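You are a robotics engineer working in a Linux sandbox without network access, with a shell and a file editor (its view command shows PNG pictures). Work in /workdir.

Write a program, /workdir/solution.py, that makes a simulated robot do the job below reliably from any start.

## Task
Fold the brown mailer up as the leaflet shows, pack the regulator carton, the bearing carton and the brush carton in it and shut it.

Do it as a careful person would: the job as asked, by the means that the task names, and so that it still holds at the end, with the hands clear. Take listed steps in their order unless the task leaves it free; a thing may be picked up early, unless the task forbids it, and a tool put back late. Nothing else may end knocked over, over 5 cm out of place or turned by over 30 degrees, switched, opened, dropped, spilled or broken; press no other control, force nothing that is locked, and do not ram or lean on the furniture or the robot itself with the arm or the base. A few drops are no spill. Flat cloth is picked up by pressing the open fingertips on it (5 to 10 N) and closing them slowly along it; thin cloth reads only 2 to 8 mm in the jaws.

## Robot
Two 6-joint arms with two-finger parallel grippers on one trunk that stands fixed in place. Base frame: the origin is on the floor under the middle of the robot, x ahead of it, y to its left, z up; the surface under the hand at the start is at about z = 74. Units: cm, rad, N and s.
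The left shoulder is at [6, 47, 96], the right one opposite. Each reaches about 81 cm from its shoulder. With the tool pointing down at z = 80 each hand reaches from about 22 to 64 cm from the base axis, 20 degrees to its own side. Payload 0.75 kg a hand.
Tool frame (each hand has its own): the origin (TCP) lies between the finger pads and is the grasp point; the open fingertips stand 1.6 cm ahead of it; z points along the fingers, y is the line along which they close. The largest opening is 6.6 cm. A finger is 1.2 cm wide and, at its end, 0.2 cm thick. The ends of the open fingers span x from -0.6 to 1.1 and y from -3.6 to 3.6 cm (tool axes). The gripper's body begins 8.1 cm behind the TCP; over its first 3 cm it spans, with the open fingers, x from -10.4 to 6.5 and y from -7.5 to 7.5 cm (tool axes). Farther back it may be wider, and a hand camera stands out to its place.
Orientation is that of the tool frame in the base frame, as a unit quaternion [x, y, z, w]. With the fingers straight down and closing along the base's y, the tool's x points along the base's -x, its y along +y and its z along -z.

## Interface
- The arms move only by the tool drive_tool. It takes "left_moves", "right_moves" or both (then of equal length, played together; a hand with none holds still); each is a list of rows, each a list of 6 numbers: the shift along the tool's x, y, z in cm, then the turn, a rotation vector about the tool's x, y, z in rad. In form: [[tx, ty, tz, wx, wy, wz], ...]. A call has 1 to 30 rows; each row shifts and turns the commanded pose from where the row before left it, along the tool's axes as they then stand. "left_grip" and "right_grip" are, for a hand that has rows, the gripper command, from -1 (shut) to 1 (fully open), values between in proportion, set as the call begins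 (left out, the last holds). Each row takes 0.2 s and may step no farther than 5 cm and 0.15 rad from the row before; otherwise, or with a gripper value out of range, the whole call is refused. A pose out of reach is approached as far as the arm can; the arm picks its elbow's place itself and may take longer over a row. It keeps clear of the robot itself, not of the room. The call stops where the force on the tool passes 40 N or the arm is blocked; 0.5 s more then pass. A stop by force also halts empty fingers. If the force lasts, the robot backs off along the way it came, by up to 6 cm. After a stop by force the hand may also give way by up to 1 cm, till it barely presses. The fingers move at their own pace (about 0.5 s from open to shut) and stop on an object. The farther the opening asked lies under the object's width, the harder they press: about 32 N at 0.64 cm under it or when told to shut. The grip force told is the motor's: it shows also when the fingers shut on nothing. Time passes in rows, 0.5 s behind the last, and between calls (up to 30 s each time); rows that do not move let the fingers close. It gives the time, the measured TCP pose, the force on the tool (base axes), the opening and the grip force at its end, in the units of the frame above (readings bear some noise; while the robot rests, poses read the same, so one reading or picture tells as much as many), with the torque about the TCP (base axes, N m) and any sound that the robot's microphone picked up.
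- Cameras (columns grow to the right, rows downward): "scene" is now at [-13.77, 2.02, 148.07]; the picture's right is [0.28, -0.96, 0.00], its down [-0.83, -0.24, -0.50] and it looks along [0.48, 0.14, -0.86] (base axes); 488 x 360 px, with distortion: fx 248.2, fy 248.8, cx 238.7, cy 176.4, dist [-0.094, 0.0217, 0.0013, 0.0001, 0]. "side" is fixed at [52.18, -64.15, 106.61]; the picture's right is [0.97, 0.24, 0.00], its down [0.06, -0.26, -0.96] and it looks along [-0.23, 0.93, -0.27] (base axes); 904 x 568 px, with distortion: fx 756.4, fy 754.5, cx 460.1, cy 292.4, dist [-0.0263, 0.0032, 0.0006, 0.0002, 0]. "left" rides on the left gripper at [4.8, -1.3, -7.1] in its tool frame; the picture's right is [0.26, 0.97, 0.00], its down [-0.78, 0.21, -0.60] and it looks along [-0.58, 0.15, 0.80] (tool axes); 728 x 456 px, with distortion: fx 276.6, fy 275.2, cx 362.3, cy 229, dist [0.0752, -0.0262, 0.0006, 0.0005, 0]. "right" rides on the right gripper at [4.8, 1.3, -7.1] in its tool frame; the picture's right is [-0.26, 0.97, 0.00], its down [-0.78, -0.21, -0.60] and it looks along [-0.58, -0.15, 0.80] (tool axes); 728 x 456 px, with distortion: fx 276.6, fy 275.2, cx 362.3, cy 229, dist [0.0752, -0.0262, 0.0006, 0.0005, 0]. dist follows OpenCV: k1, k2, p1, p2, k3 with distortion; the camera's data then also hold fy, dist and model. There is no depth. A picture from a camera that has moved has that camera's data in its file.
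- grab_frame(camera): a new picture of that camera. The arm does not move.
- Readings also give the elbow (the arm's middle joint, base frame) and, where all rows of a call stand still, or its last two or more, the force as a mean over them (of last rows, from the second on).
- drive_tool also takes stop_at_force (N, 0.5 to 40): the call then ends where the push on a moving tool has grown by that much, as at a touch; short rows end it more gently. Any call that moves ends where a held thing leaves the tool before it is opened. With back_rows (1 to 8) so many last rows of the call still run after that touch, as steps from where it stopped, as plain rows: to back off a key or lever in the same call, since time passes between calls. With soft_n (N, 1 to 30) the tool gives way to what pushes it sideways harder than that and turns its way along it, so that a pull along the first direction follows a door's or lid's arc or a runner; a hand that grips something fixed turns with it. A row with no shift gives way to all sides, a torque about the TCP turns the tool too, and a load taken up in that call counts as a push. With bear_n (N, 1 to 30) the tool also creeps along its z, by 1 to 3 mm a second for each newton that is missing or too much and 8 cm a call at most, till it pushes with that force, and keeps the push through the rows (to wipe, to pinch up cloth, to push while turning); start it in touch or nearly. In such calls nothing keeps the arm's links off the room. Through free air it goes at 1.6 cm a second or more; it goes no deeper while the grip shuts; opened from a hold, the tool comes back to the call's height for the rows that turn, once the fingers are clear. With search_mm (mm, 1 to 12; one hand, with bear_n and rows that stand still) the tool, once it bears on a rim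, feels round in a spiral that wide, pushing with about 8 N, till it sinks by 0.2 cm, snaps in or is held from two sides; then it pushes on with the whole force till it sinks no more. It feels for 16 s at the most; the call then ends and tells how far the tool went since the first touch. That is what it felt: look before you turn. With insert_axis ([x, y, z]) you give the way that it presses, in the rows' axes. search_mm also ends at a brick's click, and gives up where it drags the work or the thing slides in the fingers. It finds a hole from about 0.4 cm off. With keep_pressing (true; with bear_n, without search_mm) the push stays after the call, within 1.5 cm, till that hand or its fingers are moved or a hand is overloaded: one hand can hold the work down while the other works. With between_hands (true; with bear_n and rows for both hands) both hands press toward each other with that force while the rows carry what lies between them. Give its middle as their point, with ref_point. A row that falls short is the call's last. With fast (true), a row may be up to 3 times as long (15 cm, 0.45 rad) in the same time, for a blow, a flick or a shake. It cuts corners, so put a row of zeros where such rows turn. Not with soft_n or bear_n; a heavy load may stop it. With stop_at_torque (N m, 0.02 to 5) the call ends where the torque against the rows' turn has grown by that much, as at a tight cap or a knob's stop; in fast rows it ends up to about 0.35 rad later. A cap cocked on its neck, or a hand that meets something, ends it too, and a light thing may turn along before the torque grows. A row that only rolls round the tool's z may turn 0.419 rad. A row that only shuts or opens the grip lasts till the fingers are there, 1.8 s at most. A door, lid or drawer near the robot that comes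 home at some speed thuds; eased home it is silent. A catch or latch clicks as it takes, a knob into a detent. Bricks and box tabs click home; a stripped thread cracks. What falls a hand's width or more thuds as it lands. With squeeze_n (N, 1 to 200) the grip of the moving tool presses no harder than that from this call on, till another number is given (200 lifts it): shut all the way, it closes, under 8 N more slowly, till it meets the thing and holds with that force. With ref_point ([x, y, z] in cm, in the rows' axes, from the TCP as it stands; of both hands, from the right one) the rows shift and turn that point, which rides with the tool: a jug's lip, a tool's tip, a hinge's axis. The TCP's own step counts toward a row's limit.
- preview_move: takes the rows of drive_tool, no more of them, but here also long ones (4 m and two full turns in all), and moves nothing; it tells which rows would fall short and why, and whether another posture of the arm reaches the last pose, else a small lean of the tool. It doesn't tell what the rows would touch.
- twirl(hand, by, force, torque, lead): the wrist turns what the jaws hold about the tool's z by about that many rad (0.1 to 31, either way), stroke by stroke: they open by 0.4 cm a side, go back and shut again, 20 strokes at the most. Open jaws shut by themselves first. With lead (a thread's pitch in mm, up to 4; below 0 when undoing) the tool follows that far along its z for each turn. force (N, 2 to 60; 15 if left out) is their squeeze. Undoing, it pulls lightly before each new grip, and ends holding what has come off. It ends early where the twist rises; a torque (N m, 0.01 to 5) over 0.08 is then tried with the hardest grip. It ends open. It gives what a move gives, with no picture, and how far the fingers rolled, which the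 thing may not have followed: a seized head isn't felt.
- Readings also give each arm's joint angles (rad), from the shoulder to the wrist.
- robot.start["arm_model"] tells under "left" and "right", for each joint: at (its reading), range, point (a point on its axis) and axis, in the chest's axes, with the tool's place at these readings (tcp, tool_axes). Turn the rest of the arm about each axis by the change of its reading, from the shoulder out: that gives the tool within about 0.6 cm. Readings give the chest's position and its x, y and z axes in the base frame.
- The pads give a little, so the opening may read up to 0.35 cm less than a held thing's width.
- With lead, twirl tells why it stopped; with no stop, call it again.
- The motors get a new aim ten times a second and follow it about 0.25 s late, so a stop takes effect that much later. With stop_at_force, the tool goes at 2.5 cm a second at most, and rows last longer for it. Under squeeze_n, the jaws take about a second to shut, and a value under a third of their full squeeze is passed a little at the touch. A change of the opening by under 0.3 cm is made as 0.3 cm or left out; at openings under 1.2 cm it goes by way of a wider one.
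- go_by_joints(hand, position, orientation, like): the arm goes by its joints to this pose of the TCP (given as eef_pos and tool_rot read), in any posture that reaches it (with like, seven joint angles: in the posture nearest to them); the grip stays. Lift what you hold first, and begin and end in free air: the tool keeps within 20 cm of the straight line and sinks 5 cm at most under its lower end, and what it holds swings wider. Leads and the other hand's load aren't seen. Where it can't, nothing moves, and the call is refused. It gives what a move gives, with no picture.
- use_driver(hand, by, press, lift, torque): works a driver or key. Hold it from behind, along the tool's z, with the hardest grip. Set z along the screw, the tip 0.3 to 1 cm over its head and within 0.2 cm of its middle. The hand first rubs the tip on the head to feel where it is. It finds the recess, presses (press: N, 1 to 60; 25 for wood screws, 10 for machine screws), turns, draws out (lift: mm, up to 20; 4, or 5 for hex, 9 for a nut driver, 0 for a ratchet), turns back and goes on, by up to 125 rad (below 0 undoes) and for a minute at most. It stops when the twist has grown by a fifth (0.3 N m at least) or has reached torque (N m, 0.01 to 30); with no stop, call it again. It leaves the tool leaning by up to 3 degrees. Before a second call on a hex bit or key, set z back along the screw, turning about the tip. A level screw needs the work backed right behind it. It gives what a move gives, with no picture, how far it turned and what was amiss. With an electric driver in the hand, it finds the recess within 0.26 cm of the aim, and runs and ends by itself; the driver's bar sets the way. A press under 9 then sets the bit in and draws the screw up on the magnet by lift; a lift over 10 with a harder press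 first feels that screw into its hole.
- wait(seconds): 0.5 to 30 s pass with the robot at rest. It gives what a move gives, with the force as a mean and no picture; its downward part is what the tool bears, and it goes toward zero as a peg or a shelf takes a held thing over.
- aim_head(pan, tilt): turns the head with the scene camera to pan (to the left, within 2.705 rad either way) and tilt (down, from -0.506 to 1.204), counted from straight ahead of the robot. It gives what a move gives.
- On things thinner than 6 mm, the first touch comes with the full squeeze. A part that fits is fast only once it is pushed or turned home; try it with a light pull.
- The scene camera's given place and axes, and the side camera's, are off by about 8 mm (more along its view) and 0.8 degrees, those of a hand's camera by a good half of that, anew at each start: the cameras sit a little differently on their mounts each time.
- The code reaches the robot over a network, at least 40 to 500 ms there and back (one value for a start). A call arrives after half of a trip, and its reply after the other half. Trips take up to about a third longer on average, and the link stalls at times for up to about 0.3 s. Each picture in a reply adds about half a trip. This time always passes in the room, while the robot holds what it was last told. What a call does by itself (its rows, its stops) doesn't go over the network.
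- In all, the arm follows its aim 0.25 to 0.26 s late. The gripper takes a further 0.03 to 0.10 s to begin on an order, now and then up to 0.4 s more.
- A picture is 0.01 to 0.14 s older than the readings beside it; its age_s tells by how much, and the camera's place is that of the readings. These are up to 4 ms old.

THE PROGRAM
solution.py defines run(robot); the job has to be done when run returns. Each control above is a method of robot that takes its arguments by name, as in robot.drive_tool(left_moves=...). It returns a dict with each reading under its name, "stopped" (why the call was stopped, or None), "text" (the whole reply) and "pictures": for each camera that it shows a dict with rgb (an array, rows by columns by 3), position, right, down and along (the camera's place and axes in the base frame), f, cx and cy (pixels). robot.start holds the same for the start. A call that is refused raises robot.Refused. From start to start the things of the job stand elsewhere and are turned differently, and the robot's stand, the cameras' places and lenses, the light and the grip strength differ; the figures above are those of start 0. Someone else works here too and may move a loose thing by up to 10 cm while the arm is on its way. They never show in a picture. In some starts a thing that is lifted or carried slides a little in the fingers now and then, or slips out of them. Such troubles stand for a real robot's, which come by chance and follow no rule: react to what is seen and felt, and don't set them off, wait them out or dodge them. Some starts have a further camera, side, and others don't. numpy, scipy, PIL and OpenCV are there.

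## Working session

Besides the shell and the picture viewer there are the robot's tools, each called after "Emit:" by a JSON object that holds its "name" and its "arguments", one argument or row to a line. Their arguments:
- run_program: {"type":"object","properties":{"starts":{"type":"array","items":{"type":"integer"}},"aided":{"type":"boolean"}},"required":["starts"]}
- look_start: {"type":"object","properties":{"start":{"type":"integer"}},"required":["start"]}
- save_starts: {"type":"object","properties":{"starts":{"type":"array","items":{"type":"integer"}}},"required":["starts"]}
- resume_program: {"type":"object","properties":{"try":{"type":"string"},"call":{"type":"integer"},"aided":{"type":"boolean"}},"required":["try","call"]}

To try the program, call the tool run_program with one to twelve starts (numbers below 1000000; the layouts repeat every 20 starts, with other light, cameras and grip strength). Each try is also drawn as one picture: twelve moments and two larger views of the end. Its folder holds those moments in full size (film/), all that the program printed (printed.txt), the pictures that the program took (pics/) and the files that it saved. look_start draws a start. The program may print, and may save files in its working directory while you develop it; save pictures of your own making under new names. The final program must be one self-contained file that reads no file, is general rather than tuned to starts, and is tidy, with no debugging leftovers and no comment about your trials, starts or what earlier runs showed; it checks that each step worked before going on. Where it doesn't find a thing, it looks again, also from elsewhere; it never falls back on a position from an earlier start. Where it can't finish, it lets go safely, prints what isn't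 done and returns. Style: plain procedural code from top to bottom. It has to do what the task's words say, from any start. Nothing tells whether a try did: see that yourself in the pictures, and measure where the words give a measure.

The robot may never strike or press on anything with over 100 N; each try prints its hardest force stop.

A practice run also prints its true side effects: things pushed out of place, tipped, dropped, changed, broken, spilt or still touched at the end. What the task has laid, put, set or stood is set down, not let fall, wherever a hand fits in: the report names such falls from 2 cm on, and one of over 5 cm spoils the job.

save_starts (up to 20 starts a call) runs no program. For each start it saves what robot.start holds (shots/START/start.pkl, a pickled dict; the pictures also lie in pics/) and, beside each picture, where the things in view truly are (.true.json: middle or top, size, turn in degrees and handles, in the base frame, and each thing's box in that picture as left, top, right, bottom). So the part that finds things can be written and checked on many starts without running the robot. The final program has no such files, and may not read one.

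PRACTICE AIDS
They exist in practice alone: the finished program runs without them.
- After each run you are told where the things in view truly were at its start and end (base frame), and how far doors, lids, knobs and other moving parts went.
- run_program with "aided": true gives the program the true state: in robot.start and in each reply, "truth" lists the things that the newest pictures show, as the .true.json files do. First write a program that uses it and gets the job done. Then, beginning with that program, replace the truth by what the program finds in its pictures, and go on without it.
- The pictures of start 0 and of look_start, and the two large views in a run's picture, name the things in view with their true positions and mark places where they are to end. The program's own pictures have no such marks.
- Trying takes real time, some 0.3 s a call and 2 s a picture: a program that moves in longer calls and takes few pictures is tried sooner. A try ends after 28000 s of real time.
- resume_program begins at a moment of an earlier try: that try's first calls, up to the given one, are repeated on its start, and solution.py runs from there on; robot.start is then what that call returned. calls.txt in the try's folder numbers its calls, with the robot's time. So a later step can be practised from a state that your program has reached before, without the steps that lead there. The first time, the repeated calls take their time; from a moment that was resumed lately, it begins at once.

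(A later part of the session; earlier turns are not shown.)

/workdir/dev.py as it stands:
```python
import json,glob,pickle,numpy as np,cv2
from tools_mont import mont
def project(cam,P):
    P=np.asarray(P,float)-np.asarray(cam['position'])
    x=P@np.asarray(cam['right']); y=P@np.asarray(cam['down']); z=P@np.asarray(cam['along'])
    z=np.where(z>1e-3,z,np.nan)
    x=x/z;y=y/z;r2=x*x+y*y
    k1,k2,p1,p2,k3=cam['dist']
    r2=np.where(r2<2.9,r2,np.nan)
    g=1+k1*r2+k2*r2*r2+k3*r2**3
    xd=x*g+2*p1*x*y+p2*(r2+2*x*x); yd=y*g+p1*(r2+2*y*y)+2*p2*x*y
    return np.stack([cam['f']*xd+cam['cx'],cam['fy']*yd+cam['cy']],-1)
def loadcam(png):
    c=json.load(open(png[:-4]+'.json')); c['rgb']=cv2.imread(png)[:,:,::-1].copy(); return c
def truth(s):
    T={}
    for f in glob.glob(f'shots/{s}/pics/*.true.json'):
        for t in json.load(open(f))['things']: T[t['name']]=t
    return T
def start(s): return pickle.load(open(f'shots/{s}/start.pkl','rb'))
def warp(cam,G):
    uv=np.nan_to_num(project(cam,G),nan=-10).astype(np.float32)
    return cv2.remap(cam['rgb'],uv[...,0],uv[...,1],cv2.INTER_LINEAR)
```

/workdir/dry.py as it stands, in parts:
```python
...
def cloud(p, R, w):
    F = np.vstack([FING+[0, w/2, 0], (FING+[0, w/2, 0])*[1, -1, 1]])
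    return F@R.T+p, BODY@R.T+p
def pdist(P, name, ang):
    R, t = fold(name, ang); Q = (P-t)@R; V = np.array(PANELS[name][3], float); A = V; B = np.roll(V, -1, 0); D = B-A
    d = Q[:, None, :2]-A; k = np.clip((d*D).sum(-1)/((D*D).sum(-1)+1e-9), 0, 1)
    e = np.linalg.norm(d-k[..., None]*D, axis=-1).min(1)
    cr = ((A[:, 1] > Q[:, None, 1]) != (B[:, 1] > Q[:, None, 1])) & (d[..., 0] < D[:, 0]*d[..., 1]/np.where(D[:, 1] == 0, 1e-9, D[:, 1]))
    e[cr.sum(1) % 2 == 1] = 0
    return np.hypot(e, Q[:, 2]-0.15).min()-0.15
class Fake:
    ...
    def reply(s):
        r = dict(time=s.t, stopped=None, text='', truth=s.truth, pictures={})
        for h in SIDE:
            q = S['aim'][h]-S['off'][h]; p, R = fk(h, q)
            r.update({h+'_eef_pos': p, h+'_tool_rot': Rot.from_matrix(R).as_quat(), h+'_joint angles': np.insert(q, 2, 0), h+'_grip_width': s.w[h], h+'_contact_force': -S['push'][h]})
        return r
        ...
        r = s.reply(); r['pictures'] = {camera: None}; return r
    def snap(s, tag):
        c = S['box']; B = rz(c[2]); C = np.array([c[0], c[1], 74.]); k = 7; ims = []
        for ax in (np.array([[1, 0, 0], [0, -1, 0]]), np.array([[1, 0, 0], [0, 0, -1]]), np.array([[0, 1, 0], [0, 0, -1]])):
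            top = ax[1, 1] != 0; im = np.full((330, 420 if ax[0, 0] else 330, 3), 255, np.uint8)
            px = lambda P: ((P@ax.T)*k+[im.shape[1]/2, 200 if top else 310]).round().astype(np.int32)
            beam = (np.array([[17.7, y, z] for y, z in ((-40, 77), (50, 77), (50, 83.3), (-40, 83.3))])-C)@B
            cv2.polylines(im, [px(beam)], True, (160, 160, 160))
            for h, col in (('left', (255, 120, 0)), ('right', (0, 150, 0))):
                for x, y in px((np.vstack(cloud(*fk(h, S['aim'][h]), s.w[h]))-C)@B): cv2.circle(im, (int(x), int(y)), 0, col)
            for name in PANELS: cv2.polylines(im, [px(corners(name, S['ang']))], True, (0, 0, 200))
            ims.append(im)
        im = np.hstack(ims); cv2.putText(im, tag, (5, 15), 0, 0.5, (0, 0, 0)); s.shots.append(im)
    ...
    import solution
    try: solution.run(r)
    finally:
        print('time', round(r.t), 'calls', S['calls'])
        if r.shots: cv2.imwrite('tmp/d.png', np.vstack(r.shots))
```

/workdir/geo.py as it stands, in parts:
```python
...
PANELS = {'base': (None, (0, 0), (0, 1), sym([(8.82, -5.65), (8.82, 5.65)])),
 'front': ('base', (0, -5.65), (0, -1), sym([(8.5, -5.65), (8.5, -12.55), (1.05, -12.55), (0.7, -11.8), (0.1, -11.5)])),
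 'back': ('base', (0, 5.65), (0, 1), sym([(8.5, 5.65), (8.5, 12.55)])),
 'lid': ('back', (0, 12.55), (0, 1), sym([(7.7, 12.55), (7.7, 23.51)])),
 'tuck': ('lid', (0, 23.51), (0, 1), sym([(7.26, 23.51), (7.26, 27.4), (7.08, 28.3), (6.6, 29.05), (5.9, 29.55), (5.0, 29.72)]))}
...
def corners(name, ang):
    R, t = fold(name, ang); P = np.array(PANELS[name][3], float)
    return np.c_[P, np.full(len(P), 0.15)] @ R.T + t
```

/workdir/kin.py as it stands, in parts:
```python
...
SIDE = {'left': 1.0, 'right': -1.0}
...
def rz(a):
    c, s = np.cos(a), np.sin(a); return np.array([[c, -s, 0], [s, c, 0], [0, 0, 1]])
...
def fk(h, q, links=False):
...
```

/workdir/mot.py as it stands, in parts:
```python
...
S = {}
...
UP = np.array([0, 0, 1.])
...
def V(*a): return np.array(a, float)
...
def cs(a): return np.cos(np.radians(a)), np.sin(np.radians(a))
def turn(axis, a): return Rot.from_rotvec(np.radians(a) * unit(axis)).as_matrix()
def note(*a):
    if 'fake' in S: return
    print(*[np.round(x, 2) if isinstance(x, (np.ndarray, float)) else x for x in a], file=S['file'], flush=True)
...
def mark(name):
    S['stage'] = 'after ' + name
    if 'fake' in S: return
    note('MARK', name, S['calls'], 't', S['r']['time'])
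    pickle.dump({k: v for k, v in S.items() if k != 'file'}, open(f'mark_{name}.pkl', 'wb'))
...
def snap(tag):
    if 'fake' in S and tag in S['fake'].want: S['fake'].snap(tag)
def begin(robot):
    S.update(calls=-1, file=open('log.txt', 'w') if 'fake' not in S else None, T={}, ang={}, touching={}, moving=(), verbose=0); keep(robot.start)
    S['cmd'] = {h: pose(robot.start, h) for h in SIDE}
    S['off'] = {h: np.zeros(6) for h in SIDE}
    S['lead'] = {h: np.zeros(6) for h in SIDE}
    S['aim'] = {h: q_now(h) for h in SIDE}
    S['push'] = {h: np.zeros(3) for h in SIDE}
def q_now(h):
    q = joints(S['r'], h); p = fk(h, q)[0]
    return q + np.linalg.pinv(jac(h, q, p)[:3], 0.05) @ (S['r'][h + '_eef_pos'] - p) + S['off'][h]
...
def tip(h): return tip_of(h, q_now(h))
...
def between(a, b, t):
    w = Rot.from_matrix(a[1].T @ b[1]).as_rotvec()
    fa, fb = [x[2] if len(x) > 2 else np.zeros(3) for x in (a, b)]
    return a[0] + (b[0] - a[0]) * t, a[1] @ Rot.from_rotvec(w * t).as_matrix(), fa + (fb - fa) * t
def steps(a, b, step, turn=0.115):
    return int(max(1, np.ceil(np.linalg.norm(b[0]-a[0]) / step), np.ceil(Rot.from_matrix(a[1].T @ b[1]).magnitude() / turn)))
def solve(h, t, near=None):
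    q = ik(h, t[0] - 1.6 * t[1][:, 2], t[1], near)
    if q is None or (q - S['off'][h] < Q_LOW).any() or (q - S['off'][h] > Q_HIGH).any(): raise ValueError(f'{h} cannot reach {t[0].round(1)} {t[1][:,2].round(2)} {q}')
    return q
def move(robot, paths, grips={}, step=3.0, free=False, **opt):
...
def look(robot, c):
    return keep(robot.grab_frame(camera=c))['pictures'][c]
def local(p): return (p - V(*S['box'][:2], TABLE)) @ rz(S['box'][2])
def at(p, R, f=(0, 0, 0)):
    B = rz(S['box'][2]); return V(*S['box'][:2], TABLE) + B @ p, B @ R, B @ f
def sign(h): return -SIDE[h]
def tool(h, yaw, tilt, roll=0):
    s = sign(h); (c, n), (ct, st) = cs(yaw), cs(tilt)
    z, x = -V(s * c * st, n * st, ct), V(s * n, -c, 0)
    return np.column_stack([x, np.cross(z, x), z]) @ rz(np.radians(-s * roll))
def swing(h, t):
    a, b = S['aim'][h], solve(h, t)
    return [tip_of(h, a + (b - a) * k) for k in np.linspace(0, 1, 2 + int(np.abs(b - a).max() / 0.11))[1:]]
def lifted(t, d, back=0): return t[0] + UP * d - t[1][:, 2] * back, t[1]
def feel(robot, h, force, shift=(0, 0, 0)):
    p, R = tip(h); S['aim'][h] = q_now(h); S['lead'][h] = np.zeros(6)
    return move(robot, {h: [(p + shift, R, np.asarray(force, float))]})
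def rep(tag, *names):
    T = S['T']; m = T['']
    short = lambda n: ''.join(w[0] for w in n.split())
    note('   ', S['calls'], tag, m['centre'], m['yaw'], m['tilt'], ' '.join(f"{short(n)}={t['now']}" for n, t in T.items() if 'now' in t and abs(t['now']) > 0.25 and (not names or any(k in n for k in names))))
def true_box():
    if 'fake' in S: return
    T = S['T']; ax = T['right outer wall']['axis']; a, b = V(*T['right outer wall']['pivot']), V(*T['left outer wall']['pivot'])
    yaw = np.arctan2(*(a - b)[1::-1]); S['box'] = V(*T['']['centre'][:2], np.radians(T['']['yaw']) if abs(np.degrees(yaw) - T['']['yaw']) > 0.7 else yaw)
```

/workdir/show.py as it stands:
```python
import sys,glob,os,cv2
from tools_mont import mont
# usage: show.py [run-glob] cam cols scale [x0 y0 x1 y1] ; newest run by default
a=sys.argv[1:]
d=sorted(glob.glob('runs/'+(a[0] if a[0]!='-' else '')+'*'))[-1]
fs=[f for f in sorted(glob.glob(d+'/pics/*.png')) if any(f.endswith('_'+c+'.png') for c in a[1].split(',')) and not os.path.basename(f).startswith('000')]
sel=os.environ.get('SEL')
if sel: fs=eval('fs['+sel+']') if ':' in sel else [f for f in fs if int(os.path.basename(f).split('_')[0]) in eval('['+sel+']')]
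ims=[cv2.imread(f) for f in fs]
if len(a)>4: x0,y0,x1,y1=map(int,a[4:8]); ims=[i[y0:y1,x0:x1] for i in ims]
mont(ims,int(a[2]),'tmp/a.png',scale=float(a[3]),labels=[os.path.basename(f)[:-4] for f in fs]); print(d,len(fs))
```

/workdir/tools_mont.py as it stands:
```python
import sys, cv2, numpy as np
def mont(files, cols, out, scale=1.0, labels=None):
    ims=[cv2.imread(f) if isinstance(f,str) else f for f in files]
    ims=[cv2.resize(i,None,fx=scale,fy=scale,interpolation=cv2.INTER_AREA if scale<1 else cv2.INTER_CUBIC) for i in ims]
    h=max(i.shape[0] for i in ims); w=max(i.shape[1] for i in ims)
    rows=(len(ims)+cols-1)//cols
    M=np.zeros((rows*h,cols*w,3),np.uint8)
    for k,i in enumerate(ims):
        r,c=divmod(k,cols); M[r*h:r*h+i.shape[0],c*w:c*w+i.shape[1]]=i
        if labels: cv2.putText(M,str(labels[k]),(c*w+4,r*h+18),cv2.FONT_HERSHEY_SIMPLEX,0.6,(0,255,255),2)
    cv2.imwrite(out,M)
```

Emit:
{"name": "run_program", "arguments": {
  "starts": [10],
  "aided": true
}}

```text
start 10: the program ran to its end; ended at 110 s after 119 calls; force stops 0; side effects: none; picture: runs/016_start10/film.png
truly, at the start (base frame, cm): brown mailer middle [35.5, 1.3, 74.1], turned -93.0 degrees; regulator carton middle [36.8, -30.8, 75.0], turned 1.0 degrees; brown mailer inside top [35.9, 1.3, 74.3], turned -93.0 degrees; bearing carton middle [62.8, -21.8, 74.8], turned 87.0 degrees; brush carton middle [48.1, -28.0, 74.8], turned 67.0 degrees; brown mailer front wall middle [26.4, 1.7, 74.1], turned to -0.0 degrees (shut 90.0, open 0.0); brown mailer back wall middle [44.6, 0.9, 74.1], turned to -0.0 degrees (shut 90.0, open 0.0); brown mailer right outer wall middle [34.9, -10.9, 74.1], turned to -0.0 degrees (shut 90.0, open 0.0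); brown mailer left outer wall middle [36.0, 13.6, 74.1], turned to -0.0 degrees (shut 90.0, open 0.0); large heat sink middle [39.2, -43.3, 75.4], turned -84.0 degrees; brown mailer right front ear middle [26.0, -9.3, 74.1], turned to -0.0 degrees (shut 90.0, open 0.0); brown mailer right back ear middle [43.9, -10.1, 74.1], turned to 0.0 degrees (shut 90.0, open 0.0); brown mailer left front ear middle [27.0, 12.7, 74.1], turned to -0.0 degrees (shut 90.0, open 0.0); lead frame middle [49.9, -44.6, 74.4], turned -98.0 degrees; brown mailer left back ear middle [44.9, 11.9, 74.1], turned to 0.0 degrees (shut 90.0, open 0.0); brown mailer right wall top middle [34.8, -14.7, 74.1], turned to 0.0 degrees (shut 90.0, open 0.0)
truly, at the end (base frame, cm): brown mailer middle [36.0, 1.5, 74.1], turned -91.0 degrees; regulator carton middle [36.8, -30.8, 75.0], turned 1.0 degrees; brown mailer inside top [36.4, 1.5, 74.3], turned -91.0 degrees; bearing carton middle [62.8, -21.8, 74.8], turned 87.0 degrees; brush carton middle [48.1, -28.0, 74.8], turned 67.0 degrees; brown mailer left outer wall middle [36.3, 13.8, 74.2], turned to 0.0 degrees (shut 90.0, open 0.0); brown mailer right back ear middle [44.7, -9.7, 74.1], turned to -0.0 degrees (shut 90.0, open 0.0); brown mailer left wall top middle [36.4, 17.6, 74.2], turned to -0.0 degrees (shut 90.0, open 0.0); brown mailer left front ear middle [27.3, 12.7, 74.4], turned to 5.0 degrees (shut 90.0, open 0.0); brown mailer left back ear middle [45.3, 12.3, 74.2], turned to 0.2 degrees (shut 90.0, open 0.0); brown mailer front wall middle [27.0, 1.7, 74.2], turned to 0.8 degrees (shut 90.0, open 0.0); brown mailer back wall middle [45.1, 1.3, 74.1], turned to 0.0 degrees (shut 90.0, open 0.0); brown mailer right wall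 top middle [35.6, -14.6, 74.2], turned to -0.3 degrees (shut 90.0, open 0.0); brown mailer right outer wall middle [35.7, -10.8, 74.2], turned to 0.3 degrees (shut 90.0, open 0.0); brown mailer left inner wall middle [36.5, 21.3, 74.2], turned to -0.0 degrees (shut 90.0, open 0.0); brown mailer right inner wall middle [35.5, -18.3, 74.2], turned to -0.1 degrees (shut 90.0, open 0.0)
truly, parts that move: brown mailer front wall turns from 90 (shut) to 0 (open) degrees: -0 at the start, -0 to 1.1 on the way, 0.8 at the end; brown mailer back wall turns from 90 (shut) to 0 (open) degrees: -0 at the start, -0 to 0.1 on the way, 0 at the end; brown mailer right outer wall turns from 90 (shut) to 0 (open) degrees: -0 at the start, -0 to 2 on the way, 0.3 at the end; brown mailer left outer wall turns from 90 (shut) to 0 (open) degrees: -0 at the start, -0 to 0.2 on the way, 0 at the end; brown mailer right front ear turns from 90 (shut) to 0 (open) degrees: -0 at the start, -0 to -0 on the way, 0 at the end; brown mailer right back ear turns from 90 (shut) to 0 (open) degrees: 0 at the start, 0 to 0 on the way, -0 at the end; brown mailer left front ear turns from 90 (shut) to 0 (open) degrees: -0 at the start, -0 to 22 on the way, 5 at the end; brown mailer left back ear turns from 90 (shut) to 0 (open) degrees: 0 at the start, -0.1 to 11.8 on the way, 0.2 at the end
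```

```bash
cd /workdir && cat runs/016*/log.txt | cut -c1-220 | sed 's/\[35\.[0-9], 1\.[0-9], 74\.[0-9]\] -9[23].0 0//'; python show.py - left,right 4 0.8 180 130 560 400
```

```text
--- left ('left outer', 'left wall', 'left inner') tilt 15
  gap [ 1.07 -0.11 -1.57 -2.83 -3.91 -5.02 -6.03 -7.04] z [0.15 0.34 0.63 0.99 1.31 1.56 1.92 2.19] F [-1.42 -1.77  0.4 ]
    19 up 0.7 off [ 1.15 -0.71  0.48]  
    20 up 2.5 off [ 1.44 -0.48  0.6 ]  
    22 set  
--- left ('left front',) tilt 30
  gap [ 1.1   0.35 -0.19 -0.36 -0.43 -0.51 -0.58 -0.66] z [-0.16 -0.03  0.03 -0.11 -0.27 -0.45 -0.57 -0.72] F [-7.31 -2.04  2.8 ]
    35 up 0.7 off [ 0.53 -0.21  0.07]  lfe=13.6
    36 up 1.6 off [ 0.57 -0.36 -0.07]  lfe=22.0
    38 set  lfe=4.9
--- left ('left back',) tilt 5
  gap [ 0.9  -0.18 -0.22] z [0.13 0.19 0.18] F [-11.4   -6.83   5.3 ]
    46 up 0.7 off [-0.03  0.04 -0.28]  lbe=4.7
    47 up 1.6 off [-0.11  0.   -0.54]  lbe=11.8
    49 set  
--- left ('back wall', 'lid', 'tuck') tilt 35
  gap [ 0.96  0.75  0.41  0.31  0.2   0.14  0.05 -0.12] z [0.26 0.29 0.29 0.28 0.28 0.28 0.27 0.28] F [-11.48  -7.14   5.7 ]
    62 up 0.7 off [ 0.23 -0.27 -0.61] [35.7, 1.2, 74.1] -94.0 0 
    63 up 3.5 off [ 3.74 -2.63 -0.46] [35.7, 1.2, 74.1] -94.0 0 
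    65 set [35.7, 1.2, 74.1] -94.0 0 
--- right ('right outer', 'right wall', 'right inner') tilt 30
  gap [ 0.92 -0.2  -0.27 -0.28] z [-0.04  0.03  0.05  0.05] F [13.15 -7.3   9.5 ]
    82 up 0.7 off [ 0.   -0.   -0.16] [35.7, 1.2, 74.1] -94.0 0 row=1.4 rwt=0.9 riw=0.7
    83 up 2.5 off [-0.11 -0.05 -0.11] [35.7, 1.2, 74.1] -94.0 0 row=2.0 rwt=7.8 riw=7.7
    85 set [35.7, 1.2, 74.1] -94.0 0 rwt=-0.3
--- right ('right front',) tilt 15
  gap [ 0.98  0.03 -0.86 -1.82 -2.75 -3.6  -4.26 -5.12] z [-0.09  0.19  0.34  0.58  0.9   1.21  1.46  1.73] F [ 3.27 -1.45  0.2 ]
    98 up 0.7 off [-1.02 -0.4   0.49] [35.7, 1.3, 74.1] -94.0 0 
    99 up 1.6 off [-0.96 -0.39  0.26] [35.7, 1.3, 74.1] -94.0 0 
    101 set [35.7, 1.3, 74.1] -94.0 0 
--- right ('right back',) tilt 40
  gap [ 0.94  0.55  0.11 -0.   -0.11 -0.24 -0.35 -0.48] z [-0.06 -0.03 -0.01  0.   -0.   -0.01 -0.02  0.  ] F [10.01 -4.24  5.8 ]
    114 up 0.7 off [-1.89 -1.57  0.2 ] [36.0, 1.5, 74.1] -91.0 0 
    115 up 1.6 off [-1.94 -1.64  0.04] [36.0, 1.5, 74.1] -91.0 0 
    117 set [36.0, 1.5, 74.1] -91.0 0 
runs/016_start10 14
```

```bash
cd /workdir
cat > steps.py <<'E'
from mot import *
from geo import *
U_, V_ = V(1, 0, 0), V(0, 1, 0)
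BACK, FRONT = V(0, 5.65, 0.15), V(0, -5.65, 0.15)
LIDS = ('back', 'lid', 'wingL', 'tuck', 'wingR', 'backearL', 'backearR')
def goto(robot, h, t, grip=None):
    move(robot, {h: swing(h, t)}, {} if grip is None else {h: grip}, step=4.5, free=True)
def jaws(w): return min(1.0, w / 3.3 - 1)
def hold(robot, h, u, v, R, force=32):
    S['touching'][h] = ('base',)
    move(robot, {h: [at(V(u, v, 3), R), at(V(u, v, 1.2), R)]}, {h: -1}, free=True)
    move(robot, {h: [at(V(u, v, 0.5), R, (0, 0, -8))]}, step=0.4)
    feel(robot, h, -UP * force)
def let_go(robot, h, up=3):
    move(robot, {h: [tip(h), lifted(tip(h), up)]}, free=True); S['touching'][h] = ()
def leaning(out, tilt, mount, aside=0):
    c, s = cs(tilt); z = -(out * s + UP * c); x = np.cross(UP, out); x = -x * np.sign(x @ mount)
    return turn(np.cross(UP, -x), aside) @ np.column_stack([x, np.cross(z, x), z])
def across(R, out): return -R[:, 1] * np.sign(R[:, 1] @ out)
def swung(t, hinge, axis, a):
    M = turn(axis, a); return hinge + M @ (t[0] - hinge), M @ t[1]
def find_edge(robot, h, edge, out, R, w, force):
    B = rz(S['box'][2]); centre = edge + across(R, out) * w / 2
    move(robot, {h: [at(centre + 0.9 * out + z * UP, R) for z in (3, 1.0)]}, {h: jaws(w)}, free=True)
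    move(robot, {h: [at(centre + 0.9 * out + 0.1 * UP, R, -3 * UP)]}, step=0.45)
    feel(robot, h, -5 * UP)
    p = local(tip(h)[0]); R = B.T @ tip(h)[1]
    move(robot, {h: [at(p - 1.2 * out, R, -4 * UP), at(p - 1.2 * out, R, -4 * UP - 0.6 * force * out)]}, step=0.3)
    got = local(tip(h)[0]); note('  edge', (p - centre) @ out, (got - centre) @ out, 'z', p[2] - centre[2], got[2] - centre[2])
    return got, B.T @ tip(h)[1]
def flick(robot, h, edge, out, length, R, w, force, upto):
    p, R = find_edge(robot, h, edge, out, R, w, force)
    def way(a):
        c, s = cs(a); f = force * np.interp(a, (0, 15, 40), (1, 1, 0)); r = length - np.interp(a, (15, 40, 80), (0, 0.25, 1.3))
        off = np.interp(a, (40, 90), (0, 0.2))
        return at(p + out * (r * c + off * s - length) + UP * (r * s - off * c + 0.2 * (1 - c)), R, -f * out * c)
    move(robot, {h: [(*way(0)[:2], way(0)[2] - 2 * UP)] + [way(a) for a in range(5, 26, 5)]}, step=0.45); rep('25')
    move(robot, {h: [way(a) for a in np.linspace(25, upto, 2 + int((upto - 25) / 9))[1:]]}, step=1.0); rep(upto)
    return way
def lift_back(robot):
    h, g = 'left', 'right'
    edge, out, length = V(-13.72, 19.1, 0), -U_, 6.02
    R = leaning(out, 5, V_, 15); Rg = tool(g, 0, 25, 165)
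    goto(robot, h, at(edge + V(0, 0, 9), R)); goto(robot, g, at(V(4, 2, 9), Rg))
    hold(robot, g, 3, 3, Rg)
    look(robot, 'scene'); S['moving'] = LIDS
    way = flick(robot, h, edge, out, length, R, 4.4, 6, 55); snap('b0')
    move(robot, {h: [way(40), lifted(way(20), 1, 0), (way(20)[0] + rz(S['box'][2]) @ (2.5 * out) + UP, way(20)[1])]}, free=True); rep('set')
    hinge = edge - out * length + 0.15 * UP; axis = np.cross(out, UP)
    flap = lambda a, r: swung((hinge + r * out, leaning(out, 90, V_)), hinge, axis, a)
    move(robot, {h: [at(*flap(40, 8.5)), at(*flap(40, 4.0))]}, {h: jaws(4.4)}, step=1.2); rep('in'); snap('b1')
    move(robot, {h: [at(*flap(40, 4.0))] * 5}, {h: -1}); rep('pinch')
    grip = lambda a: at(*swung(flap(np.interp(a, (0, 20, 50), (40, 40, 5)), 4.0), BACK, U_, a))
    move(robot, {h: [grip(a) for a in (10, 20, 30, 40, 50)]}, step=1.5); rep('50')
    move(robot, {h: [grip(a) for a in (60, 70, 80, 90, 100)]}, step=2); rep('100'); S['ang'].update(back=100); snap('b2')
    move(robot, {h: [grip(a) for a in (90, 80, 70, 60, 48)]}, step=2)
    move(robot, {h: [grip(48)] * 3 + [lifted(grip(48), 0, 6)]}, {h: 0.5}, free=True); rep('free'); S['ang'].update(back=45); S['moving'] = ()
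def fold_front(robot, top=148):
    h = 'left'; R = leaning(-V_, 5, -U_); edge = V(-4, -12.55, 0)
    goto(robot, h, at(V(-16, 2, 14), tool(h, 0, 20, -20))); goto(robot, h, at(V(-4, -9, 8), R))
    S['moving'] = ('front', 'frontearL', 'frontearR')
    way = flick(robot, h, edge, -V_, 6.9, R, 6.0, 9, top); S['ang'].update(front=top); snap('f0')
    move(robot, {h: [way(a) for a in range(140, 69, -10)] + [lifted(way(70), 5)]}, free=True); rep('free'); S['ang'].update(front=85); S['moving'] = ()
def overfold_back(robot, top=143):
    h, g = 'left', 'right'
    let_go(robot, g, 8)
    R = tool(g, 10, 38)
    goto(robot, g, at(V(17, 0, 11), tool(g, 10, 25, 90))); goto(robot, g, at(V(17, 0, 6), R))
    hold(robot, g, 15, 0, R)
    grip = lambda a, u=-5.3: at(*swung((V(u, 25.9, 0.15), leaning(-U_, 90, -V_)), BACK, U_, a))
    goto(robot, h, at(V(-18, -4, 16), tool(h, 0, 15, 20))); goto(robot, h, at(V(-18, 4, 20), tool(h, 0, 20, 160)))
    goto(robot, h, grip(45, -12), 1); snap('d0'); S['moving'] = LIDS
    move(robot, {h: [grip(45)]}); move(robot, {h: [grip(45)] * 5}, {h: -1}); rep('pinch')
    move(robot, {h: [grip(a) for a in (*range(55, 136, 10), top)]}, step=2); rep('top'); S['ang'].update(back=top); snap('d1')
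    move(robot, {h: [grip(a) for a in (*range(135, 86, -10), 82)]}, step=2)
    move(robot, {h: [grip(82)] * 3 + [grip(82, -17)]}, {h: 1}, free=True); rep('free')
    S['ang'].update(back=82); S['moving'] = ()
E
cat > solution.py <<'E'
import sys; sys.path.insert(0,'/workdir')
from steps import *
def run(robot):
    begin(robot)
    S['off']={'left':np.radians([0.3,-0.3,0.3,-0.4,-0.9,-0.6]),'right':np.radians([-1.5,0.7,-1,2.1,2.6,0.7])}
    S['aim']={h:q_now(h) for h in SIDE}
    S['box']=V(35.5,1.3,np.radians(-92.65)); S['verbose']=1
    lift_back(robot); look(robot,'side'); mark('b')
    fold_front(robot); look(robot,'side'); mark('f')
    overfold_back(robot); look(robot,'side'); mark('d')
E
sed -i 's/    S\[.stage.\] = .after . + name/    S["stage"] = "after " + name/' mot.py
python - <<'E'
s=open('/workdir/dry.py').read()
s=s.replace("            q = S['aim'][h]-S['off'][h]; p, R = fk(h, q)","            q = S['aim'][h]-S['off'][h]; p, R = fk(h, q)")
s=s.replace("    try: solution.run(r)\n","    try: solution.run(r)\n    except ValueError as e:\n        import traceback; print([(f.name, f.lineno) for f in traceback.extract_tb(e.__traceback__)][1:-2], e)\n")
open('/workdir/dry.py','w').write(s)
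E
python dry.py 10 b0 b1 b2 f0 d0 d1
```

```text
[('run', 8), ('lift_back', 44), ('goto', 7)] left cannot reach [55.2 14.1 83. ] [-0.26 -0.08 -0.96] None
time 0 calls 0
```

```bash
cd /workdir && sed -i 's/leaning(out, 5, V_, 15)/leaning(out, 5, V_, -20)/' steps.py && python dry.py 10 b0 b1 b2 f0 d0 d1
```

```text
   call 24 after b {'l:beam': 0.9, 'hands': 0.7}
   call 25 after b {'l:beam': 0.0, 'hands': 0.8}
   call 26 after b {'l:beam': 0.0, 'hands': 0.9}
   call 27 after b {'l:beam': 0.0, 'hands': 0.6}
   call 28 after b {'l:beam': 0.3, 'hands': 0.1}
   call 29 after b {'hands': 0.0}
   call 30 after b {'hands': 0.1}
   !!! ROW TOO LONG right [0.78941, -4.05618, -3.37938, 0.10536, 0.03342, 0.00864]
   call 32 after f {'hands': 0.3}
   call 33 after f {'hands': 0.4}
   call 45 after f {'l:beam': 0.7, 'l:table': 1.0}
time 121 calls 48
```

```bash
cd /workdir && python - <<'E'
s=open('steps.py').read()
a=s.index("def fold_front")
s=s[:a]+'''def carry(robot, h, held, goal):
    start = S['box'].copy(); path = []
    for k in np.linspace(0, 1, 5)[1:]:
        S['box'] = start + (goal - start) * k; path.append(at(held[0] + 0.4 * UP, held[1]))
    move(robot, {h: path + [at(*held)]}, step=1.0); rep('carried')
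def overfold_back(robot, goal, top=143):
    h, g = 'left', 'right'
    held = lambda a, u=-5.3: swung((V(u, 25.9, 0.15), leaning(-U_, 90, -V_)), BACK, U_, a)
    grip = lambda a, u=-5.3: at(*held(a, u))
    goto(robot, h, at(V(-22, 4, 20), tool(h, 0, 20, 160)))
    goto(robot, h, grip(45, -12), 1); snap('d0'); S['moving'] = LIDS
    move(robot, {h: [grip(45)]}); move(robot, {h: [grip(45)] * 5}, {h: -1}); rep('pinch')
    let_go(robot, g, 8)
    R = tool(g, 10, 38)
    goto(robot, g, at(V(17, 0, 11), tool(g, 10, 25, 90))); goto(robot, g, at(V(17, 0, 8), R))
    carry(robot, h, held(45), goal); look(robot, 'scene'); true_box()
    hold(robot, g, 14.6, 0, R)
    move(robot, {h: [grip(a) for a in (*range(55, 136, 10), top)]}, step=2); rep('top'); S['ang'].update(back=top); snap('d1')
    move(robot, {h: [grip(a) for a in (*range(135, 86, -10), 82)]}, step=2)
    move(robot, {h: [grip(82)] * 3 + [grip(82, -17)]}, {h: 1}, free=True); rep('free')
    S['ang'].update(back=82); S['moving'] = ()
def fold_front(robot, top=148):
    h = 'left'; R = leaning(-V_, 5, -U_); edge = V(4, -12.55, 0)
    goto(robot, h, at(V(-20, -6, 20), tool(h, 0, 20, 60))); goto(robot, h, at(V(-12, -9, 14), R)); goto(robot, h, at(V(4, -9, 8), R))
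    S['moving'] = ('front', 'frontearL', 'frontearR')
    way = flick(robot, h, edge, -V_, 6.9, R, 6.0, 9, top); S['ang'].update(front=top); snap('f0')
    move(robot, {h: [way(a) for a in range(140, 69, -10)] + [lifted(way(70), 5)]}, free=True); rep('free'); S['ang'].update(front=85); S['moving'] = ()
'''
s=s.replace('''        return at(p + out * (r * c + off * s - length) + UP * (r * s - off * c + 0.2 * (1 - c)), R, -f * out * c)''','''        finger = p - across(R, out) * w / 2 + out * (r * c + off * s - length) + UP * (r * s - off * c + 0.2 * (1 - c))
        M = turn(np.cross(UP, out), np.interp(a, (80, 140), (0, 25)))
        return at(finger + M @ across(R, out) * w / 2, M @ R, -f * out * c)''')
open('steps.py','w').write(s)
s=open('solution.py').read()
a=s.index("    fold_front")
s=s[:a]+'''    overfold_back(robot,V(38,1,np.radians(-90))); look(robot,'side'); mark('d')
    fold_front(robot); look(robot,'side'); mark('f')
'''
open('solution.py','w').write(s)
s=open('mot.py').read()
s=s.replace("def swing(h, t):\n    a, b = S['aim'][h], solve(h, t)","def swing(h, t):\n    a, b = S['aim'][h], solve(h, t)")
s=s.replace("move(robot, {h: swing(h, t)}","move(robot, {h: swing(h, t)}")
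open('mot.py','w').write(s)
E
sed -i 's/step=4.5, free=True/step=4.0, free=True/' steps.py; python dry.py 10 b0 b2 d0 f0
```

```text
   !!! ROW TOO LONG right [0.78941, -4.05618, -3.37938, 0.10536, 0.03342, 0.00864]
   call 36 after b {'l:table': 1.0}
time 124 calls 50
```

View /workdir/tmp/d.png

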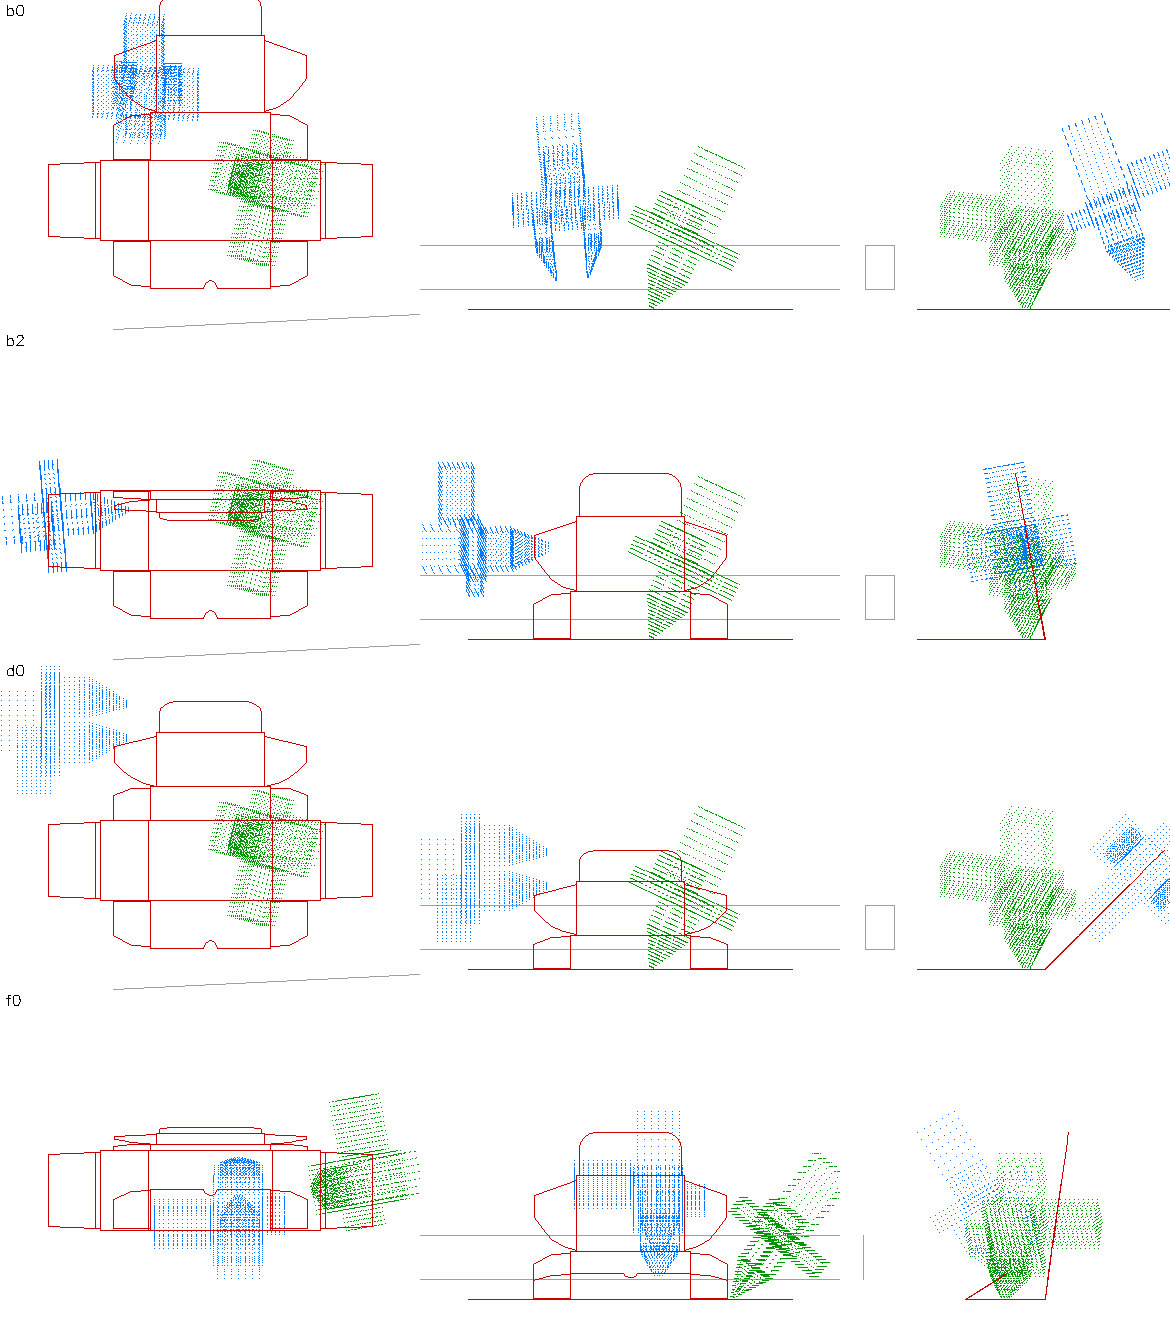

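```bash
cd /workdir && python - <<'E'
s=open('mot.py').read()
s=s.replace("    return int(max(1, np.ceil(np.linalg.norm(b[0]-a[0]) / step),","    fa, fb = [x[2] if len(x) > 2 else np.zeros(3) for x in (a, b)]\n    return int(max(1, np.ceil(np.linalg.norm(b[0]-a[0]) / step + np.linalg.norm(fb - fa) / 12),")
open('mot.py','w').write(s)
s=open('steps.py').read()
s=s.replace("Rg = tool(g, 0, 25, 165)","Rg = tool(g, -30, 28, 195)").replace("at(V(4, 2, 9), Rg)","at(V(3, -2, 9), Rg)").replace("hold(robot, g, 3, 3, Rg)","hold(robot, g, 2, -2, Rg)")
open('steps.py','w').write(s)
s=open('dry.py').read()
s=s.replace("    def snap(s, tag):\n","""    def check(s, tag):
        c = S['box']; B = rz(c[2]); C = np.array([c[0], c[1], 74.]); out = {}
        for h in SIDE:
            for part, P in zip('fb', cloud(*fk(h, S['aim'][h]), s.w[h])):
                for name in PANELS:
                    if corners(name, S['ang'])[:, 2].max() > 0.5:
                        d = pdist((P-C)@B, name, S['ang'])
                        if d < 1: out[h[0]+part+':'+name] = round(float(d), 1)
        print('   snap', tag, out)
    def snap(s, tag):
""")
open('dry.py','w').write(s)
s=open('mot.py').read()
s=s.replace("    if 'fake' in S and tag in S['fake'].want: S['fake'].snap(tag)","    if 'fake' in S: S['fake'].check(tag)\n    if 'fake' in S and tag in S['fake'].want: S['fake'].snap(tag)")
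open('mot.py','w').write(s)
E
python dry.py 10
```

```text
   call 4 None {'r:beam': 0.7}
   call 5 None {'r:beam': 0.5}
   call 6 None {'r:beam': 0.5}
   snap b0 {}
   snap b1 {}
   snap b2 {'lf:wingL': -0.1}
   snap d0 {}
   call 28 after b {'r:beam': 0.5}
   call 36 after b {'l:table': 1.0}
   snap d1 {'lf:lid': 0.7, 'lf:tuck': -0.1, 'rf:backearR': 0.9}
   snap f0 {'lf:front': 0.2}
time 124 calls 50
```

```bash
cd /workdir && sed -i 's/tool(g, -30, 28, 195)/tool(g, -30, 28, 155)/' steps.py && python dry.py 10
```

```text
   snap b0 {}
   snap b1 {}
   snap b2 {'lf:wingL': -0.1, 'rb:lid': -0.1}
   snap d0 {}
   call 35 after b {'l:table': 1.0}
   snap d1 {'lf:lid': 0.7, 'lf:tuck': -0.1, 'rf:backearR': 0.9}
   snap f0 {'lf:front': 0.2}
time 119 calls 49
```

Emit:
{"name": "run_program", "arguments": {
  "starts": [10],
  "aided": true
}}

```text
start 10: the program crashed; ended at 112 s after 47 calls; force stops 0; side effects: mailer right side is still touched; picture: runs/017_start10/film.png
truly, at the start (base frame, cm): brown mailer middle [35.5, 1.3, 74.1], turned -93.0 degrees; regulator carton middle [36.8, -30.8, 75.0], turned 1.0 degrees; brown mailer inside top [35.9, 1.3, 74.3], turned -93.0 degrees; bearing carton middle [62.8, -21.8, 74.8], turned 87.0 degrees; brush carton middle [48.1, -28.0, 74.8], turned 67.0 degrees; brown mailer front wall middle [26.4, 1.7, 74.1], turned to -0.0 degrees (shut 90.0, open 0.0); brown mailer back wall middle [44.6, 0.9, 74.1], turned to -0.0 degrees (shut 90.0, open 0.0); brown mailer right outer wall middle [34.9, -10.9, 74.1], turned to -0.0 degrees (shut 90.0, open 0.0); brown mailer left outer wall middle [36.0, 13.6, 74.1], turned to -0.0 degrees (shut 90.0, open 0.0); large heat sink middle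 [39.2, -43.3, 75.4], turned -84.0 degrees; brown mailer right front ear middle [26.0, -9.3, 74.1], turned to -0.0 degrees (shut 90.0, open 0.0); brown mailer right back ear middle [43.9, -10.1, 74.1], turned to 0.0 degrees (shut 90.0, open 0.0); brown mailer left front ear middle [27.0, 12.7, 74.1], turned to -0.0 degrees (shut 90.0, open 0.0); lead frame middle [49.9, -44.6, 74.4], turned -98.0 degrees; brown mailer left back ear middle [44.9, 11.9, 74.1], turned to 0.0 degrees (shut 90.0, open 0.0); brown mailer right wall top middle [34.8, -14.7, 74.1], turned to 0.0 degrees (shut 90.0, open 0.0)
truly, at the end (base frame, cm): brown mailer middle [35.4, 1.3, 74.1], turned -93.0 degrees; regulator carton middle [36.8, -30.8, 75.0], turned 1.0 degrees; brown mailer inside top [35.8, 1.2, 74.3], turned -93.0 degrees; bearing carton middle [62.8, -21.8, 74.8], turned 87.0 degrees; brush carton middle [48.1, -28.0, 74.8], turned 67.0 degrees; brown mailer right wall top middle [34.7, -14.8, 74.1], turned to 1.1 degrees (shut 90.0, open 0.0); brown mailer right outer wall middle [34.9, -11.0, 74.1], turned to -0.1 degrees (shut 90.0, open 0.0); brown mailer right inner wall middle [34.5, -18.5, 74.2], turned to -0.0 degrees (shut 90.0, open 0.0); brown mailer right back ear middle [43.9, -10.2, 74.2], turned to 0.0 degrees (shut 90.0, open 0.0); brown mailer right front ear middle [26.0, -9.3, 74.2], turned to 0.0 degrees (shut 90.0, open 0.0); brown mailer front wall middle [26.4, 1.7, 74.2], turned to 0.0 degrees (shut 90.0, open 0.0); brown mailer back wall middle [44.5, 0.8, 74.2], turned to 0.2 degrees (shut 90.0, open 0.0); brown mailer left outer wall middle [36.0, 13.5, 74.2], turned to 0.0 degrees (shut 90.0, open 0.0); brown mailer left front ear middle [27.0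, 12.7, 74.2], turned to 0.0 degrees (shut 90.0, open 0.0); brown mailer right lid wing middle [53.0, -9.8, 74.2], turned to -0.0 degrees (shut 90.0, open 0.0); brown mailer left back ear middle [44.9, 11.8, 74.2], turned to -0.0 degrees (shut 90.0, open 0.0)
truly, parts that move: brown mailer front wall turns from 90 (shut) to 0 (open) degrees: -0 at the start, -0 to -0 on the way, 0 at the end; brown mailer back wall turns from 90 (shut) to 0 (open) degrees: -0 at the start, -0 to 0.2 on the way, 0.2 at the end; brown mailer right outer wall turns from 90 (shut) to 0 (open) degrees: -0 at the start, -0.1 to -0 on the way, -0.1 at the end; brown mailer left outer wall turns from 90 (shut) to 0 (open) degrees: -0 at the start, -0 to -0 on the way, 0 at the end; brown mailer right front ear turns from 90 (shut) to 0 (open) degrees: -0 at the start, -0 to -0 on the way, 0 at the end; brown mailer right back ear turns from 90 (shut) to 0 (open) degrees: 0 at the start, 0 to 0 on the way, 0 at the end; brown mailer left front ear turns from 90 (shut) to 0 (open) degrees: -0 at the start, -0 to -0 on the way, 0 at the end; brown mailer left back ear turns from 90 (shut) to 0 (open) degrees: 0 at the start, 0 to 0 on the way, -0 at the end
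Traceback (most recent call last):
  File "solution.py", line 10, in run
    fold_front(robot); look(robot,'side'); mark('f')
    ~~~~~~~~~~^^^^^^^
  File "/workdir/steps.py", line 86, in fold_front
    move(robot, {h: [way(a) for a in range(140, 69, -10)] + [lifted(way(70), 5)]}, free=True); rep('free'); S['ang'].update(front=85); S['moving'] = ()
    ~~~~^^^^^^^^^^^^^^^^^^^^^^^^^^^^^^^^^^^^^^^^^^^^^^^^^^^^^^^^^^^^^^^^^^^^^^^^^^^^^^^^^^^^^
  File "/workdir/mot.py", line 68, in move
    q2 = solve(h, t, q); lead = np.clip(lead + 4 * (q2 - q), -SLACK, SLACK); q = q2
  File "/workdir/mot.py", line 55, in solve
    if q is None or (q - S['off'][h] < Q_LOW).any() or (q - S['off'][h] > Q_HIGH).any(): raise ValueError(f'{h} cannot reach {t[0].round(1)} {t[1][:,2].round(2)} {q}')
                                                                                         ^^^^^^^^^^^^^^^^^^^^^^^^^^^^^^^^^^^^^^^^^^^^^^^^^^^^^^^^^^^^^^^^^^^^^^^^^^^^^^
ValueError: left cannot reach [35.5 -2.9 80.6] [ 0.5  -0.03 -0.86] [ 1.20996752  0.80467296  1.22425578 -0.59339281  0.97097543  3.04287767]
```

```bash
cd /workdir && cat runs/017*/log.txt | cut -c1-200 | tail -n +6; python show.py - side 3 0.6
```

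```text
7 l aim [-12.43  19.03   1.18] err [0.16 0.05 0.18] F [-4. -3.  1.] w 4.39
8 l aim [-12.43  19.03   0.28] err [0.18 0.03 0.37] F [-5. -8.  7.] w 4.42
9 l aim [-12.25  19.07   0.65] err [-0.02 -0.01 -0.  ] F [-0. -0.  3.] w 4.39
10 l aim [-11.07  19.05   0.64] err [-0.34 -0.04 -0.02] F [-8. -4.  3.] w 4.47
  edge 0.74 -0.11 z 0.46 0.45
11 l aim [-10.76  19.01   3.15] err [-0.36 -0.29 -0.71] F [-4. -3. -3.] w 4.49
    11 25 [35.5, 1.3, 74.1] -93.0 0 llw=17.3 l=-0.3
12 l aim [-8.53 19.01  5.08] err [ 0.13 -0.12  0.34] F [-5. -6.  0.] w 4.39
    12 55 [35.5, 1.3, 74.1] -93.0 0 llw=2.0 l=-0.3
13 l aim [-13.51  19.01   3.68] err [-0.26 -0.27 -0.37] F [ 4.  5. -2.] w 4.39
    13 set [35.5, 1.3, 74.1] -93.0 0 llw=2.0 l=-0.3
14 l aim [-10.76  19.1    2.72] err [0.35 0.26 0.68] F [-1. -5.  2.] w 4.39
    14 in [35.5, 1.3, 74.1] -93.0 0 llw=2.0 l=-0.3
15 l aim [-10.76  19.1    2.72] err [0.38 0.32 0.67] F [-1. -3.  2.] w 0.0
    15 pinch [35.5, 1.3, 74.1] -93.0 0 llw=2.0 l=-0.3
16 l aim [-11.68  14.03  10.68] err [0.48 0.11 0.94] F [-1. -4.  2.] w 0.0
    16 50 [35.5, 1.3, 74.1] -93.0 0 llw=2.0 l=-0.3
17 l aim [-11.68   2.97  13.34] err [0.34 0.14 0.43] F [ 2.  3. -5.] w 0.0
    17 100 [35.5, 1.3, 74.1] -93.0 0 llw=2.0 l=-0.3
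18 l aim [-11.67  14.27  10.49] err [0.48 0.15 0.58] F [-1. -4.  3.] w 0.0
19 l aim [-17.62  13.7   11.  ] err [0.42 0.13 0.23] F [ 1.  4. -5.] w 4.96
    19 free [35.5, 1.3, 74.1] -93.0 0 llw=2.0 l=-0.3
MARK b 20 t 37.3
21 l aim [-22.   4.  20.] err [0.   0.02 0.21] F [2. 5. 0.] w 4.96
22 l aim [-14.68   7.92  17.23] err [ 0.12 -0.08  0.39] F [-2. -6. -0.] w 6.55
23 l aim [-11.17  14.9   15.69] err [0.33 0.07 0.36] F [-1. -5.  1.] w 6.55
24 l aim [-12.    19.97  14.47] err [ 0.32 -0.05  0.27] F [-1. -5.  2.] w 6.55
25 l aim [-5.3  19.97 14.47] err [0.09 0.09 0.16] F [-3. -6.  3.] w 6.55
26 l aim [-5.3  19.97 14.47] err [0.05 0.21 0.1 ] F [-1. -3.  1.] w 0.0
    26 pinch [35.5, 1.3, 74.1] -93.0 0 llw=2.0 l=-0.3
27 r aim [ 1.97 -2.11  8.06] err [ 0.14 -0.11 -0.7 ] F [-1. -0. -2.] w 0.0
28 r aim [17.  0. 11.] err [-0.08  0.05  0.15] F [-2.  3. -3.] w 0.0
29 r aim [17.  0.  8.] err [-0.23  0.02  0.14] F [-1.  1.  2.] w 0.0
30 l aim [-5.3  19.97 14.47] err [-0.01  0.18  0.14] F [-2. -6.  3.] w 0.0
    30 carried [35.5, 1.3, 74.1] -93.0 0 llw=2.0 l=-0.3
32 r aim [14.6  0.   1.2] err [-0.25  0.05 -0.01] F [ 2. -1.  1.] w 0.0
33 r aim [14.6  0.   0.5] err [ 0.12 -0.14 -0.31] F [ 3. -2.  6.] w 0.0
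34 r aim [14.72 -0.14  0.19] err [ 0.04 -0.   -0.09] F [-9.  2. 22.] w 0.0
35 l aim [ -5.3  -10.52  12.34] err [ 0.06 -0.18  0.07] F [1. 2. 1.] w 0.0
    35 top [35.5, 1.3, 74.1] -93.0 0 rwt=0.9 llw=2.0 l=-0.3
36 l aim [-5.3   8.47 20.2 ] err [ 0.01 -0.03  0.07] F [-1. -3.  1.] w 0.0
37 l aim [-17.     8.47  20.2 ] err [0.12 0.03 0.03] F [ 1.  5. -4.] w 6.58
    37 free [35.4, 1.3, 74.1] -93.0 0 rwt=1.0 llw=2.0 l=-0.3
MARK d 38 t 87.6
39 l aim [-20.  -6.  20.] err [-0.17 -0.04  0.02] F [2. 4. 0.] w 6.58
40 l aim [-12.  -9.  14.] err [-0.3   0.14 -0.02] F [-3. -3. -0.] w 6.58
41 l aim [ 4. -9.  8.] err [-0.18  0.38 -0.09] F [-6. -3.  0.] w 6.58
42 l aim [  4.   -10.46   1.26] err [ 0.19 -0.04  0.14] F [1. 0. 1.] w 5.98
43 l aim [  4.   -10.46   0.36] err [ 0.21 -0.04  0.92] F [1. 0. 3.] w 5.98 left hand out of reach, approached as far as the arm can: row 1 (row 1: the arm would meet the robot's body; s
44 l aim [  4.21 -10.5    1.28] err [-0.02 -0.01 -0.02] F [-0.  1.  1.] w 5.98 left hand out of reach, approached as far as the arm can: row 1 (row 1: the arm would meet the robot's body; s
45 l aim [ 4.19 -9.31  1.26] err [-0.01 -1.2  -0.02] F [0. 1. 3.] w 5.98 left hand out of reach, approached as far as the arm can: row 1 (row 1: the arm would meet the robot's body; s
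  edge 0.95 0.95 z 1.0 0.98
46 l aim [ 4.18 -9.77  4.13] err [-1.27  1.82 -0.98] F [ 1.  1. -3.] w 5.98
    46 25 [35.4, 1.3, 74.1] -93.0 0 rwt=1.1 llw=2.0 l=-0.3
47 l aim [4.18 0.64 5.99] err [ 0.06 -0.23 -0.61] F [-6. -3.  1.] w 5.98
    47 148 [35.4, 1.3, 74.1] -93.0 0 rwt=1.1 llw=2.0 l=-0.3
runs/017_start10 2
```

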